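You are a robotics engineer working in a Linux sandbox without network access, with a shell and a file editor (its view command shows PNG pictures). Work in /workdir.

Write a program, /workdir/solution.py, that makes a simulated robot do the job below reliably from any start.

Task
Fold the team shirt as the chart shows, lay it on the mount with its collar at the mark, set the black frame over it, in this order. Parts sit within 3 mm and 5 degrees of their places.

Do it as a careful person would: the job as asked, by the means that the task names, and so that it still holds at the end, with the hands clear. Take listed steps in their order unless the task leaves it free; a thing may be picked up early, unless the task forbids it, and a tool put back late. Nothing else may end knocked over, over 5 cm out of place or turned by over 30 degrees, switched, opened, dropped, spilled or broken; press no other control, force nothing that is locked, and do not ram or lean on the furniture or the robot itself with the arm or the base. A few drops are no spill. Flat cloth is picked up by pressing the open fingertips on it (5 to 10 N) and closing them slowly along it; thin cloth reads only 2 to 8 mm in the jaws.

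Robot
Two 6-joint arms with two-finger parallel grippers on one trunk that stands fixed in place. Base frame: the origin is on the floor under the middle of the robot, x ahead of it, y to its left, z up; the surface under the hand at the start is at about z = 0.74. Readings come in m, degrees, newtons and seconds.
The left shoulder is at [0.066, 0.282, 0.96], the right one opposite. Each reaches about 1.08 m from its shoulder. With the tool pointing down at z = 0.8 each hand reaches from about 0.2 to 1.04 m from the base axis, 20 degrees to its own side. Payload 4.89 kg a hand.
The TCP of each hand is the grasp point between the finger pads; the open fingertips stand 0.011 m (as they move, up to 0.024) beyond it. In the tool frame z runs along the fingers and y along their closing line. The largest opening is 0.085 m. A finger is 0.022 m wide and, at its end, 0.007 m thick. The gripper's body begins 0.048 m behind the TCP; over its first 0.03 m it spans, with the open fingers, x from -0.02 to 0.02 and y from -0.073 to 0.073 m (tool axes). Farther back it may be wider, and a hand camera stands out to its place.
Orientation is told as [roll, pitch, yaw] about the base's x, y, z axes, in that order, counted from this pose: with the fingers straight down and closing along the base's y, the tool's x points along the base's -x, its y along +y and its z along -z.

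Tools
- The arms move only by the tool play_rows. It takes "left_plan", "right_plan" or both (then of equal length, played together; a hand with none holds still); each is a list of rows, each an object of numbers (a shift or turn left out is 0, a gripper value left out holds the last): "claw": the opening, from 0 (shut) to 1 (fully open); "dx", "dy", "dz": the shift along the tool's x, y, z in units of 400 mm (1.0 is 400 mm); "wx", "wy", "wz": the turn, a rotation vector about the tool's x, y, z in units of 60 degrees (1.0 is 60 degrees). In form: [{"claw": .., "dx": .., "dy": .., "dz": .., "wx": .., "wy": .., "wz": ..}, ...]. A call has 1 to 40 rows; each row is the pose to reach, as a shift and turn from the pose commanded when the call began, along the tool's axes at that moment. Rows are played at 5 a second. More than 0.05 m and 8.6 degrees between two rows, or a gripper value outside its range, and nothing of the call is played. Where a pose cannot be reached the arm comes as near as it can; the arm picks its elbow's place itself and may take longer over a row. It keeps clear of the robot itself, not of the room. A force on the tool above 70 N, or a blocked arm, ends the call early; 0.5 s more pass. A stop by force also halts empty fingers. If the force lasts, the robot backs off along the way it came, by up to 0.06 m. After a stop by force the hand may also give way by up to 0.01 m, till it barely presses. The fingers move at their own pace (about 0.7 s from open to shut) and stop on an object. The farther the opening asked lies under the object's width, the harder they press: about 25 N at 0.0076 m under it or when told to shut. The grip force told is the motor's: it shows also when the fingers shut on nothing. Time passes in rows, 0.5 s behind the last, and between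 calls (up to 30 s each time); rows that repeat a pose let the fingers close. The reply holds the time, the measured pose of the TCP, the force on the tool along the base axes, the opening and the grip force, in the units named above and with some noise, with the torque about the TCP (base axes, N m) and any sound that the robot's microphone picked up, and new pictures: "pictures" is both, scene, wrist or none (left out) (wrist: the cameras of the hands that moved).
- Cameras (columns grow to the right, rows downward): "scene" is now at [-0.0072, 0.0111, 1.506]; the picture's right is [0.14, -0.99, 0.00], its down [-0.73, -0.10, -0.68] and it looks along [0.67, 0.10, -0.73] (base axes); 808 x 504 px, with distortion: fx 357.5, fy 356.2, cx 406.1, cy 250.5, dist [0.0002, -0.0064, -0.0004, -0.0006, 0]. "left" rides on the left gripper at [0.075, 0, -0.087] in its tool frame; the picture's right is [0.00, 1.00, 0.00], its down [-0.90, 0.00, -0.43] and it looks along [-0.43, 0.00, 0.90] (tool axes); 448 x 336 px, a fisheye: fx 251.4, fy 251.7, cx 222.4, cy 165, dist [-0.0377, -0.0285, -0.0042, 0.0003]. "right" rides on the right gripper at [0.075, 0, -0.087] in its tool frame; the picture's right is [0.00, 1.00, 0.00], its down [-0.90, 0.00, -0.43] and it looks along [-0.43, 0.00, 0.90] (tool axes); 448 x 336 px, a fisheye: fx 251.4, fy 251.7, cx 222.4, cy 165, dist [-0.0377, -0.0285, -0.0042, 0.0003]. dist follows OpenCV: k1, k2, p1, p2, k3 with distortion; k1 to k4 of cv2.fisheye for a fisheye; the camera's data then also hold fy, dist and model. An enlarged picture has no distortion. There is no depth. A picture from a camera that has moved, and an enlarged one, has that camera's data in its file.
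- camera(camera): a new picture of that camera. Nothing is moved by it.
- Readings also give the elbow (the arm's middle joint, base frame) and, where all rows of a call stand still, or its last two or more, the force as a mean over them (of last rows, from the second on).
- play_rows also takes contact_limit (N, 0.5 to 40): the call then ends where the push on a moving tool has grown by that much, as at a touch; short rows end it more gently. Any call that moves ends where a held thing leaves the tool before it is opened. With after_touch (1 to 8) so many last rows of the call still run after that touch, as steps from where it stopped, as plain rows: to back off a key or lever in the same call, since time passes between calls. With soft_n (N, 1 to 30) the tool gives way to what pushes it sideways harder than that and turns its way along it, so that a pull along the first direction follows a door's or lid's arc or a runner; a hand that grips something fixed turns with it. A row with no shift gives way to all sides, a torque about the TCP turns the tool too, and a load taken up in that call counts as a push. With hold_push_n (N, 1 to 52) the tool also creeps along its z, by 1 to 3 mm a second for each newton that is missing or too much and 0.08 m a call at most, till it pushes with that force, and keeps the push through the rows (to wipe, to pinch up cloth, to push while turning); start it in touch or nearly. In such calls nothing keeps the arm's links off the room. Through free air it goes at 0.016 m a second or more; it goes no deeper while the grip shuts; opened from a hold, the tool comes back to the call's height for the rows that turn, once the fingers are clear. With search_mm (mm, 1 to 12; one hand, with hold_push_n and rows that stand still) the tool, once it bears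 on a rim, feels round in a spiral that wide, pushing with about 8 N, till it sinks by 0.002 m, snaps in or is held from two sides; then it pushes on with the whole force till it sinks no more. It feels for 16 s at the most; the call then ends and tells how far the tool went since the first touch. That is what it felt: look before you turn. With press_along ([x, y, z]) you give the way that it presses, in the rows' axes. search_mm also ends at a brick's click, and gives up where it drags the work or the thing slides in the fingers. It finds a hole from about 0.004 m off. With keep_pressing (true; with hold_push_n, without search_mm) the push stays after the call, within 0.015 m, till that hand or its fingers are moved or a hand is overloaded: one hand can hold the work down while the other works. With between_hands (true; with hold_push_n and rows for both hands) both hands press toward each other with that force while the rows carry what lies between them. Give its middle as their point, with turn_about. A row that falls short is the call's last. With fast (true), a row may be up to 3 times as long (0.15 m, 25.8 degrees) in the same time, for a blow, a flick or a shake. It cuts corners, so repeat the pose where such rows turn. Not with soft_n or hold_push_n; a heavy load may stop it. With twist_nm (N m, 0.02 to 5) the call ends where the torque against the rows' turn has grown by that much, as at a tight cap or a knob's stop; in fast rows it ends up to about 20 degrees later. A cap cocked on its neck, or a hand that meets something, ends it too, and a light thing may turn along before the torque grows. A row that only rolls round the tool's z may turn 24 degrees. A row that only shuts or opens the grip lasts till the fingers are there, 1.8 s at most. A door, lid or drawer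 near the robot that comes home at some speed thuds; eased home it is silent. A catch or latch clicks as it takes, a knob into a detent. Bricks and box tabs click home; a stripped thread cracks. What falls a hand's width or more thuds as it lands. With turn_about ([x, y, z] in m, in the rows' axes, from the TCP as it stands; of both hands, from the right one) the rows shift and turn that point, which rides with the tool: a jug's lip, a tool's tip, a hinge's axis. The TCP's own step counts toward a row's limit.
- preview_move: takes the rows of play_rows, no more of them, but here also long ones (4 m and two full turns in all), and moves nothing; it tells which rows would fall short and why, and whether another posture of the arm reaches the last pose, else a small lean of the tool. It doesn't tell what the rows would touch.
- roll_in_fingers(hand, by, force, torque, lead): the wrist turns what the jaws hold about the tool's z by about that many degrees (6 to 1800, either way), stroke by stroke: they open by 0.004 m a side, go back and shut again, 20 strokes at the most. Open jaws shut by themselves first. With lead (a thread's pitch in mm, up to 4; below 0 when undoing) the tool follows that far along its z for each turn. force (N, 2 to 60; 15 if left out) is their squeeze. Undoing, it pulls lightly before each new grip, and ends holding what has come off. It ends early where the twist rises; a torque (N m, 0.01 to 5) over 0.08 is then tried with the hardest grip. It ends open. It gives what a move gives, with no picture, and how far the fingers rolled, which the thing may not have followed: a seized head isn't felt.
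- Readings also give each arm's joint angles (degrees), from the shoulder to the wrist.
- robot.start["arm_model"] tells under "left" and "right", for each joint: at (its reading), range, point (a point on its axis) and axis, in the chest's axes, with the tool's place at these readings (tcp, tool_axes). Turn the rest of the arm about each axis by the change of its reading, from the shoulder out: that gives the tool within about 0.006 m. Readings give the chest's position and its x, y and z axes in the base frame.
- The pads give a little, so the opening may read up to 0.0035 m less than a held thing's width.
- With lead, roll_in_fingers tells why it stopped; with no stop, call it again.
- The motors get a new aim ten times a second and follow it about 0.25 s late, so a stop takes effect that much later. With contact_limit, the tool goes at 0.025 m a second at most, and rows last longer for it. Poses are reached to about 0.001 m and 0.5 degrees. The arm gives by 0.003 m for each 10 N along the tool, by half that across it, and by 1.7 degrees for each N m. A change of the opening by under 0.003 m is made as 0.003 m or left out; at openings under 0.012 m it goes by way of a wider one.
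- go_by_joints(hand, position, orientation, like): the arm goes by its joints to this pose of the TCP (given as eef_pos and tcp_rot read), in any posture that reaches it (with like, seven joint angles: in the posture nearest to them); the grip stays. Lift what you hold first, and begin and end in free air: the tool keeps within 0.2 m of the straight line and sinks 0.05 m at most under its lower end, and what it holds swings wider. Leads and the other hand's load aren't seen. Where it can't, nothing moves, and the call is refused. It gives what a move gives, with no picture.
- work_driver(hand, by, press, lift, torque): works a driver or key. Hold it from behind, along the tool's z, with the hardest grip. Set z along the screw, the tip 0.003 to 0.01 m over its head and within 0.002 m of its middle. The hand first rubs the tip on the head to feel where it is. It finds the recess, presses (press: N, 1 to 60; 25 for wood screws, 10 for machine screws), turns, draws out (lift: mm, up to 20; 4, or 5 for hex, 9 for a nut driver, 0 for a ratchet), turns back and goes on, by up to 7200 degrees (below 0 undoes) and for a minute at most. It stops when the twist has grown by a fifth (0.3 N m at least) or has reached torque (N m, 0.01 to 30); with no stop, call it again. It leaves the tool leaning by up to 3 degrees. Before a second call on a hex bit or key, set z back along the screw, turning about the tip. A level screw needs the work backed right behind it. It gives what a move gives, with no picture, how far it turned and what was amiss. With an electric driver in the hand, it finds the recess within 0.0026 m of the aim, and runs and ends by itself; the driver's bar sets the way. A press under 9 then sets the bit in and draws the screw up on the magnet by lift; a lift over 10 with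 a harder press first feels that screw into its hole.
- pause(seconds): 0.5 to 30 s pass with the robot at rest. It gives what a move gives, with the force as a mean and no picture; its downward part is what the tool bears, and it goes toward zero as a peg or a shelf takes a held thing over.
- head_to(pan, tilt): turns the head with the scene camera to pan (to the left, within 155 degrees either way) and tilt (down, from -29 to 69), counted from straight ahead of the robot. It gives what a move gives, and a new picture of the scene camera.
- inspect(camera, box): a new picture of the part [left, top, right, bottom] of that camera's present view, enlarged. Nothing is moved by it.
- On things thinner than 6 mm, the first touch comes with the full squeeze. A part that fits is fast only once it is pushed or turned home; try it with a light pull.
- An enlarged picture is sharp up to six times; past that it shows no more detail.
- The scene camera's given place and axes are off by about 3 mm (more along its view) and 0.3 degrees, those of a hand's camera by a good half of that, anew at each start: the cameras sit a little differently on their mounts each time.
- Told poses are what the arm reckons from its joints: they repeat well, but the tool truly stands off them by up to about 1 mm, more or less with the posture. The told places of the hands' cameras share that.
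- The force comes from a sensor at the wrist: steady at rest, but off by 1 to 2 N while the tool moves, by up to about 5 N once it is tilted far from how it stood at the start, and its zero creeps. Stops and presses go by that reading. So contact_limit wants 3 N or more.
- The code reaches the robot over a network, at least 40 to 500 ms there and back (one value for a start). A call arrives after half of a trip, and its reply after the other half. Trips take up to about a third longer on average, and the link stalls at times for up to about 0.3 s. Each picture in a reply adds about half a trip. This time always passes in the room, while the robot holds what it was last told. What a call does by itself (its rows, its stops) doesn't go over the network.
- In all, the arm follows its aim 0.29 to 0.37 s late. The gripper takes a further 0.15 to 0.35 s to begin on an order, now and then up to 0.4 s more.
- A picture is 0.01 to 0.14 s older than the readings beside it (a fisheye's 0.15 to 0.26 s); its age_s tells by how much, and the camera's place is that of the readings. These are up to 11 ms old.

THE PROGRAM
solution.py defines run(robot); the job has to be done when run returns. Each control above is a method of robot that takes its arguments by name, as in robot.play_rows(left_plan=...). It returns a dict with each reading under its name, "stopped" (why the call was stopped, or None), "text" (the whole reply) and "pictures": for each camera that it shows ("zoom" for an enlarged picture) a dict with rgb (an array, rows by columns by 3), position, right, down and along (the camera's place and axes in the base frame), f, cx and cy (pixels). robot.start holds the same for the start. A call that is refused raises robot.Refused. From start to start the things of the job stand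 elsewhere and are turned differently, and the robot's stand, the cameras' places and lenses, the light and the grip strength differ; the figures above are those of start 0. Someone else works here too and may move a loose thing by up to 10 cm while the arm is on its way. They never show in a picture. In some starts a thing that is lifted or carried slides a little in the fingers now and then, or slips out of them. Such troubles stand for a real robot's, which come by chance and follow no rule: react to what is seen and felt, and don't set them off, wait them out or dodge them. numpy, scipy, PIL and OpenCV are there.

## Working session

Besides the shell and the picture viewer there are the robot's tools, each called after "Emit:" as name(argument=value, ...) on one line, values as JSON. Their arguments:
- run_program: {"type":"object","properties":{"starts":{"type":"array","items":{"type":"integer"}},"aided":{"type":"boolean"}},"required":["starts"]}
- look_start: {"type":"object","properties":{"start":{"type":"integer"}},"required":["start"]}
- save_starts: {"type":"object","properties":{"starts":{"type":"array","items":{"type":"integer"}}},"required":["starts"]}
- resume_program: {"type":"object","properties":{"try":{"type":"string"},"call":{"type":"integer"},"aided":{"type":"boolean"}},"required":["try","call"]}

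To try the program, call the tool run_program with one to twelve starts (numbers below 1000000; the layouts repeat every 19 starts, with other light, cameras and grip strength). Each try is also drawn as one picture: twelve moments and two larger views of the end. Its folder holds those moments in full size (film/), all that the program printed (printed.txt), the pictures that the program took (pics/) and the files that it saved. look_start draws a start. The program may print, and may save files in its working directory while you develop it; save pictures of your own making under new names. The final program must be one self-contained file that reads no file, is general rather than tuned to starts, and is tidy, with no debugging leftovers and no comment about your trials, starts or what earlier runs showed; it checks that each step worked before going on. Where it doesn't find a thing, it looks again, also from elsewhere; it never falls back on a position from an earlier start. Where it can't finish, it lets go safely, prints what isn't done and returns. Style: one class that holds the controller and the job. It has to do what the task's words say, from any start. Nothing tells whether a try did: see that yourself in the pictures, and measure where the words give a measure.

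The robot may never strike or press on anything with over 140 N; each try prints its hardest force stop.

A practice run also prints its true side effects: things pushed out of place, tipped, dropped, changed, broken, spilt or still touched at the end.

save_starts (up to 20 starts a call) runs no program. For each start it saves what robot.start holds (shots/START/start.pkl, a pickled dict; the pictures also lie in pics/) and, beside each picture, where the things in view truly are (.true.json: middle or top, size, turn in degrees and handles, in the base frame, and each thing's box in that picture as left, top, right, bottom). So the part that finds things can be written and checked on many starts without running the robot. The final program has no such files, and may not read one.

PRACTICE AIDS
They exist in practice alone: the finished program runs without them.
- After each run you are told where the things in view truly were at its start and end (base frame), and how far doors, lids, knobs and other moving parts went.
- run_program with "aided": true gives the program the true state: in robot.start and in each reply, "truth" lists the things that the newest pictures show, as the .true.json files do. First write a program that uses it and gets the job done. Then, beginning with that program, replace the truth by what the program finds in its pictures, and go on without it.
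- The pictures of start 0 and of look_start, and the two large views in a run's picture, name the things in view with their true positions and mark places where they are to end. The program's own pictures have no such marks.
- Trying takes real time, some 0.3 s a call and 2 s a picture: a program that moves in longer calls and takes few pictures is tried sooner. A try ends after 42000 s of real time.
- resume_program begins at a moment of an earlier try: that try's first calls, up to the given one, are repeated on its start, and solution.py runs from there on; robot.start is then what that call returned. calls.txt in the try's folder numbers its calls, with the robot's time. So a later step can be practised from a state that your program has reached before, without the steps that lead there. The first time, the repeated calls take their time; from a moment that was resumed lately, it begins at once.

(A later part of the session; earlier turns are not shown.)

View /tmp/m.png

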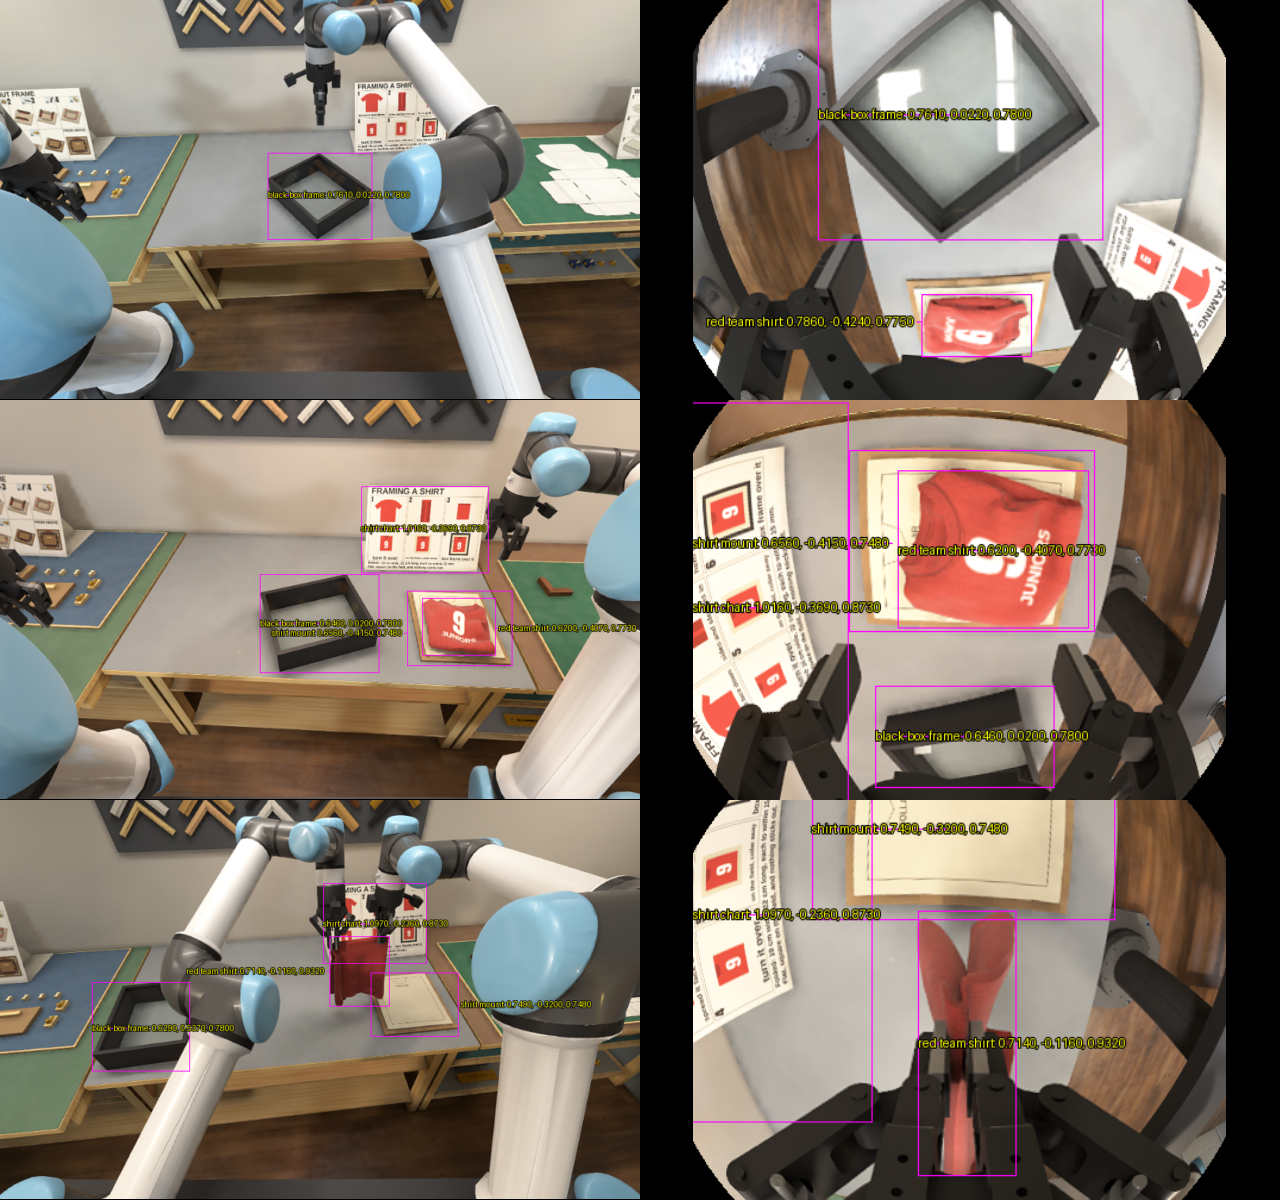

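```bash
cd /workdir && sed -n 1,400p core.py
```

```text
"""Frames a team shirt: folds it by the chart, lays it on the mount, sets the box frame over it."""

from collections import namedtuple
from itertools import product

import cv2
import numpy as np
from scipy.ndimage import map_coordinates
from scipy.spatial import cKDTree
from scipy.spatial.transform import Rotation

HANDS = ("left", "right")
SIDE = {"left": 1, "right": -1}
UP = np.array([0.0, 0.0, 1.0])
TOOL_DOWN = np.diag([-1.0, 1.0, -1.0])
JAW = 0.085  # largest opening
TIP = 0.024  # shut fingertips beyond the TCP
HALF_FINGER = 0.011
FULL_STRETCH = 0.808  # the most that is asked of upper arm and forearm together
PITCHES = range(-32, 53, 4)  # a negative one lowers the hand's camera
FINGER_ROW = 196  # a hand camera's picture is free of the fingers above this row
PINCH_OPENING = 0.028
PINCH_INSET = 0.011  # from the cloth's edge to the middle of the jaws
BEND = 0.005  # cloth that a crease takes up
SLEEVE = (59, 0.013, -16)
FOLD_GRIP = (0.036, 0.015, 0)

# Half of the flat shirt's outline: u runs from the hem to the collar, v across.
HALF_SHIRT = [(0.0, 0.1665), (0.264, 0.1675), (0.251, 0.205), (0.341, 0.260), (0.409, 0.146),
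              (0.440, 0.066), (0.451, 0.055), (0.442, 0.042), (0.436, 0.015)]
SHIRT = np.array(HALF_SHIRT + [(u, -v) for u, v in reversed(HALF_SHIRT)])
HALF_BODY = 0.1665
NECK = 0.436
FOLDED = (0.22, 0.18)  # length and width by the chart

# A box: its size, the heights of its foot and top over the bench, the colour channel that shows
# it best, and whether it is brighter (1) or darker (-1) than what lies round it.
Box = namedtuple("Box", "name length width foot top channel shade")
BOARD = Box("mount", 0.264, 0.224, 0.008, 0.016, 2, 1)
FRAME = Box("frame", 0.292, 0.252, 0.0, 0.08, 0, -1)
WALL = 0.012
GRIP_HEIGHT = 0.067  # of the fingertips on the frame's wall, just over its glass
CARRY_LIFT = 0.065

# A spot on the cloth's edge, the heading off the cloth there, and its place on that edge (see edge_spot).
Edge = namedtuple("Edge", "spot outward corner")


# ---------------------------------------------------------------- plane geometry
# A place is (x, y, heading in degrees) in the base frame.

def way(degrees):
    return np.array([np.cos(np.radians(degrees)), np.sin(np.radians(degrees)), 0.0])


def heading(vector):
    return np.degrees(np.arctan2(vector[1], vector[0]))


def wrap(degrees, period=360.0):
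    return (degrees + period / 2) % period - period / 2


def to_base(place, points):
    axes = np.array([way(place[2])[:2], way(place[2] + 90)[:2]])
    return np.asarray(place[:2]) + np.asarray(points, float) @ axes


def to_local(place, points):
    axes = np.array([way(place[2])[:2], way(place[2] + 90)[:2]])
    return (np.asarray(points, float)[..., :2] - np.asarray(place[:2])) @ axes.T


def along_outline(corners, step=0.002):
    """Evenly spaced points on a closed polygon, and the normal at each."""
    points, normals = [], []
    for a, b in zip(corners, np.roll(corners, -1, 0)):
        length = np.linalg.norm(b - a)
        count = max(1, int(length / step))
        points.append(a + (b - a) * np.arange(count)[:, None] / count)
        normals.append(np.tile([-(b - a)[1] / length, (b - a)[0] / length], (count, 1)))
    return np.vstack(points), np.vstack(normals)


def fit_outline(corners, points, place, keep=None):
    """Moves a polygon onto seen edge points. Gives its place and the share of it that was matched."""
    model, normals = along_outline(corners)
    if keep is not None:
        model, normals = model[keep(model)], normals[keep(model)]
    place = np.array(place, float)
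    tree = cKDTree(points)
    for scale in np.geomspace(0.04, 0.003, 25):
        distance, nearest = tree.query(to_base(place, model))
        miss = np.sum((to_local(place, points[nearest]) - model) * normals, 1)
        weight = 1 / (1 + (distance / scale) ** 2)
        rows = np.c_[normals, normals[:, 1] * model[:, 0] - normals[:, 0] * model[:, 1]]
        step = np.linalg.lstsq(rows * weight[:, None], miss * weight, rcond=None)[0]
        place = np.r_[to_base(place, step[:2]), place[2] + np.degrees(step[2])]
    return place, np.mean(distance < 0.006)


def corners_of(box):
    return np.array([(1, 1), (1, -1), (-1, -1), (-1, 1)]) * (box.length / 2, box.width / 2)


def fit_box(outline, near_heading):
    """The place, length and width of the narrowest box round an outline."""
    def spread(turn):
        across = to_local((0, 0, turn), outline)[:, 1]
        return np.percentile(across, 85) - np.percentile(across, 15)

    turn = min(near_heading + np.arange(-20, 20.1, 0.25), key=spread)
    local = to_local((0, 0, turn), outline)
    low, high = local.min(0), local.max(0)
    sides = np.percentile(local[:, 1], (15, 85))
    return np.r_[to_base((0, 0, turn), ((low[0] + high[0]) / 2, sides.mean())), turn], high - low


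def fit_line(x, y, tolerance):
    """Slope and offset of the line that most of the points lie on, and their share."""
    best = np.ones(len(x), bool)
    most = 0
    picks = np.linspace(0, len(x) - 1, 14).astype(int)
    for i in picks:
        for j in picks[picks > i]:
            if abs(x[j] - x[i]) > 1e-3:
                near = np.abs(y[i] + (y[j] - y[i]) / (x[j] - x[i]) * (x - x[i]) - y) < tolerance
                if near.sum() > most:
                    best, most = near, near.sum()
    slope, offset = np.polyfit(x[best], y[best], 1)
    return slope, offset, best.mean()


# ---------------------------------------------------------------- pictures

def project(picture, points):
    """Pixel coordinates of points in the base frame."""
    rays = np.asarray(points, float) - picture["position"]
    depth = np.maximum(rays @ picture["along"], 1e-3)
    x, y = rays @ picture["right"] / depth, rays @ picture["down"] / depth
    r2 = x * x + y * y
    if picture.get("model") == "fisheye":
        k, radius = picture["dist"], np.sqrt(r2) + 1e-9
        angle = np.arctan(radius)
        gain = angle * np.polyval([k[3], k[2], k[1], k[0], 1.0], angle ** 2) / radius
        x, y = x * gain, y * gain
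    elif "dist" in picture:
        k1, k2, p1, p2, k3 = picture["dist"]
        gain = np.polyval([k3, k2, k1, 1.0], np.minimum(r2, 3.0))
        x, y = (x * gain + 2 * p1 * x * y + p2 * (r2 + 2 * x * x),
                y * gain + 2 * p2 * x * y + p1 * (r2 + 2 * y * y))
    return np.stack([picture["cx"] + picture["f"] * x, picture["cy"] + picture.get("fy", picture["f"]) * y], -1)


def top_view(picture, place, u_range, v_range, z, step=0.001):
    """The picture redrawn on a level plane (rows along u, columns along v), and each cell's (u, v)."""
    cells = np.stack(np.meshgrid(np.arange(*u_range, step), np.arange(*v_range, step), indexing="ij"), -1)
    pixels = project(picture, np.dstack([to_base(place, cells), np.full(cells.shape[:2], z)])).astype(np.float32)
    return cv2.remap(picture["rgb"], pixels[..., 0], pixels[..., 1], cv2.INTER_LINEAR), cells


def is_red(rgb):
    r, g, b = np.moveaxis(cv2.GaussianBlur(rgb, (3, 3), 0).astype(np.float32), -1, 0)
    return (r > 45) & (r - g > 0.36 * r) & (g - b < 0.24 * (r - b))


def largest_blob(mask):
    """The largest patch of a mask with its holes filled, and the cells on its edge."""
    mask = cv2.morphologyEx(mask.astype(np.uint8), cv2.MORPH_OPEN, np.ones((3, 3), np.uint8))
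    contours = cv2.findContours(mask, cv2.RETR_EXTERNAL, cv2.CHAIN_APPROX_NONE)[0]
    filled = np.zeros_like(mask)
    if not contours:
        return filled > 0, np.zeros((0, 2), int)
    edge = max(contours, key=cv2.contourArea)
    cv2.drawContours(filled, [edge], -1, 1, cv2.FILLED)
    return filled > 0, edge[:, 0, ::-1]


def cloth_outline(picture, z, step=0.0015):
    """Edge points and area of the red cloth on the bench, in the base frame."""
    view, cells = top_view(picture, (0, 0, 0), (0.3, 1.25), (-0.85, 0.75), z, step)
    blob, edge = largest_blob(is_red(view))
    return cells[edge[:, 0], edge[:, 1]], blob.sum() * step ** 2


def fit_shirt(outline, headings, keep=None):
    fits = [fit_outline(SHIRT, outline, np.r_[outline.mean(0) - 0.235 * way(h)[:2], h], keep) for h in headings]
    return max(fits, key=lambda fit: fit[1])


def find_bench_edge(picture, near, z):
    """The bench's front edge before the point near, as a place that heads away from the robot."""
    view, cells = top_view(picture, (near[0], near[1], 0), (-0.45, 0.1), (-0.3, 0.3), z, 0.002)
    view = cv2.GaussianBlur(view, (3, 3), 0).astype(np.float32)
    warmth = (view[..., 0] - view[..., 2]) / (view.max(-1) + 1)
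    lit = view.max(-1) > 50
    grey = np.median(warmth[-130:][(lit & ~is_red(view.astype(np.uint8)))[-130:]])
    top = lit & (np.abs(warmth - grey) < 0.12)
    wood = lit & (warmth > grey + 0.15) & (view[..., 1] - view[..., 2] > 0.3 * (view[..., 0] - view[..., 2]))
    runs = np.cumsum(top, 0)[::-1]
    woods = np.cumsum(wood, 0)[::-1]
    score = (runs[:-12] - runs[6:-6]) + (woods[6:-6] - woods[12:])
    rows = len(top) - 7 - np.argmax(score >= np.maximum(score.max(0) - 1, 9), 0)
    seen = score.max(0) >= 9
    if seen.sum() < 40:
        return None
    points = cells[rows[seen], np.nonzero(seen)[0]]
    slope, offset, share = fit_line(points[:, 1], points[:, 0], 0.004)
    return np.array([near[0] + offset, near[1], -np.degrees(np.arctan(slope))]) if share > 0.4 else None


def shade_at(picture, points, channel):
    """Log brightness at points in the base frame; NaN where the picture doesn't show them."""
    image = np.log(cv2.GaussianBlur(picture["rgb"][..., channel].astype(np.float32), (3, 3), 0) + 10)
    if picture.get("model") == "fisheye":
        image = image[:FINGER_ROW]
    pixels = project(picture, points)
    return map_coordinates(image, [pixels[..., 1], pixels[..., 0]], order=1, cval=np.nan)


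def silhouette(picture, box, centres, turn, z, step):
    """Points on a box's outline as a camera sees it, for each of its centres, and the outward normals."""
    points, normals = (to_base((0, 0, turn), part) for part in along_outline(corners_of(box), step))
    normals *= np.sign(np.sum(points * normals, 1))[:, None]
    points = np.asarray(centres)[..., None, :] + points
    far = np.sum((points - picture["position"][:2]) * normals, -1) > 0
    return np.concatenate([points, z + np.where(far, box.top, box.foot)[..., None]], -1), np.c_[normals, 0 * normals[:, 0]]


def search_box(picture, box, centres, turns, z):
    """Of all these centres and headings, the place where a box's outline shows best."""
    best = (-np.inf, None)
    for turn in turns:
        points, normals = silhouette(picture, box, centres, turn, z, 0.03)
        inside, outside = (shade_at(picture, points + gap * normals, box.channel) for gap in (-0.008, 0.008))
        scores = np.nan_to_num(np.clip(box.shade * (inside - outside), -0.1, 0.3)).mean(1)
        best = max(best, (scores.max(), np.r_[centres[scores.argmax()], turn]), key=lambda found: found[0])
    return best[1]


def refine_box(picture, box, place, z):
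    """Fits a box's outline to the edges near a place. Gives its place and the share that was matched."""
    for reach in (0.02, 0.01, 0.005):
        points, normals = silhouette(picture, box, place[:2], place[2], z, 0.002)
        offsets = np.arange(-reach, reach, 0.0002)[:, None, None]
        shades = np.exp(shade_at(picture, points + offsets * normals, box.channel))
        falls = np.nan_to_num(box.shade * (shades[:-16] - shades[16:]) / np.nanmean(shades))
        edges = (points + offsets[falls.argmax(0) + 8, 0] * normals)[falls.max(0) > 0.04, :2]
        if len(edges) < 50:
            return place, 0.0
        place = fit_outline(corners_of(box), edges, place)[0]
    miss = np.abs((np.abs(to_local(place, edges)) - corners_of(box)[0]).max(1))
    return place, np.sum(miss < 0.003) / len(points)


def seen_outline(picture, near, z, radius=0.06):
    """Points on the cloth's edge round a spot, as a hand camera shows them past its fingers."""
    place = (near[0], near[1], 0)
    view, cells = top_view(picture, place, (-radius, radius), (-radius, radius), z)
    points = to_base(place, cells)
    pixels = project(picture, np.dstack([points, np.full(cells.shape[:2], z)]))
    clear = np.all((pixels > 4) & (pixels < (picture["rgb"].shape[1] - 4, FINGER_ROW)), -1)
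    clear = cv2.erode(np.pad(clear[1:-1, 1:-1], 1).astype(np.uint8), np.ones((5, 5), np.uint8)) > 0
    edge = largest_blob(is_red(view))[1]
    edge = edge[clear[edge[:, 0], edge[:, 1]]]
    return points[edge[:, 0], edge[:, 1]]


def edge_spot(outline, near, outward, corner):
    """The point of an edge to pinch, close to near; outward heads off the cloth.

    corner is None for the edge straight ahead, 0 for its outermost peak, or the signed distance
    to keep from the corner that lies to the left (+) or right (-) of that heading.
    """
    place = (near[0], near[1], outward)
    local = to_local(place, outline)
    local = local[np.hypot(*local.T) < 0.04]
    if len(local) < 12:
        return None
    ahead, across = local.T
    if corner is None:
        shift = 0.0
    elif corner == 0:
        shift = across[ahead > ahead.max() - 0.004].mean()
    else:
        sign = np.sign(corner)
        shift = sign * (sign * across[ahead > ahead.max() - 0.025]).max() - corner
    band = np.abs(across - shift) < 0.005
    return to_base(place, (np.percentile(ahead[band], 80), shift)) if band.any() else None


# ---------------------------------------------------------------- arm geometry
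# A pose is (x, y, z, roll, pitch, yaw) of the TCP.

def axes_of(pose):
    return Rotation.from_euler("xyz", pose[3:], degrees=True).as_matrix() @ TOOL_DOWN


def pose_at(point, angles):
    """The pose that puts the lowest edge of the shut fingertips at a point."""
    axes = axes_of(np.r_[point, angles])
    return np.r_[point - axes @ (-HALF_FINGER * np.clip(4 * axes[2, 0], -1, 1), 0, TIP), angles]


def tip_rise(opening):
    """How far the fingertips draw back as the jaws open."""
    return 0.013 * (opening / JAW) ** 2.4


def shifted(pose, shift):
    return pose + np.r_[shift, 0, 0, 0]


def arm_state(hand, pose):
    """The arm at a pose: how far it is stretched, the heading of its plane, and its wrist's roll."""
    across, _, along = axes_of(pose).T
    wrist = pose[:3] - 0.242 * along - arm_base(hand)
    swing = heading(wrist) + SIDE[hand] * np.degrees(np.arcsin(min(1, 0.134 / np.hypot(*wrist[:2]))))
    link = np.cross(along, way(swing + 90))
    link /= np.linalg.norm(link)
    end = wrist - 0.1 * link
    roll = np.degrees(np.arctan2(np.cross(link, across) @ along, -link @ across))
    return np.hypot(end @ way(swing), end[2]), swing, roll


def arm_base(hand):
    return np.array([0.06, 0.42 * SIDE[hand], 0.96])


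def unwound(hand, pose):
    """The pose with its yaw counted so that the wrist gets there within its range."""
    _, swing, roll = arm_state(hand, pose)
    return np.r_[pose[:5], swing + roll + wrap(pose[5] - swing - roll)]


def can_follow(hand, poses):
    """Whether the arm reaches all the poses, one after another, without its wrist running into its stop."""
    last = None
    for pose in poses:
        stretch, _, roll = arm_state(hand, pose)
        if stretch > FULL_STRETCH or abs(roll) > 171 or last is not None and abs(roll - last) > 180:
            return False
        last = roll
    return True


def leaning(hand, points, yaws, pitch=0):
    """Poses through the points at these yaws that lean about the jaws' closing line as the reach asks.

    The lean stays near pitch, and the tool turns half round only if it must. None if nothing reaches.
    """
    for half_turn, skew in product((0, 180), (0, -8, 8)):
        turns = np.broadcast_to(yaws, len(points)) + half_turn + skew
        wish = -pitch if half_turn else pitch
        first, last = ([p for p in PITCHES if can_follow(hand, [pose_at(points[i], (0, p, turns[i]))])] for i in (0, -1))
        for ends in sorted(product(first, last), key=lambda ends: np.abs(np.subtract(ends, wish)).sum())[:40]:
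            poses = [pose_at(point, (0, p, turn)) for point, p, turn in zip(points, np.linspace(*ends, len(points)), turns)]
            if can_follow(hand, poses):
                return poses
    return None


def holding(hand, points, yaws):
    """Poses through the points at these yaws, all with the same lean, the least that reaches; or None."""
    for pitch, half_turn in product(sorted(PITCHES, key=abs)[:-3], (0, 180)):
        poses = [pose_at(point, (0, pitch, yaw + half_turn)) for point, yaw in zip(points, yaws)]
        if can_follow(hand, poses):
            return poses
    return None


def within_reach(hand, pose):
    """The pose, drawn back toward the shoulder as far as the arm needs."""
    while arm_state(hand, pose)[0] > FULL_STRETCH:
        pose = shifted(pose, -0.005 * way(heading(pose[:3] - arm_base(hand))))
    return pose


def arch(start, end, height, count):
    """Points along a flat arch from start to end."""
    angles = np.linspace(0, np.pi, count)[:, None]
    return start + (end - start) * (1 - np.cos(angles)) / 2 + UP * height * np.sin(angles)


class ShirtFramer:
    """The controller of both arms, and the job."""

    def __init__(self, robot):
        self.robot = robot
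        self.now = dict(robot.start)
        self.table = 0.74
        self.scene = None
        self.bench = None

    # ------------------------------------------------------------ moving

    def call(self, control, **arguments):
        reply = getattr(self.robot, control)(**arguments)
        self.now.update(reply)
        return reply
```

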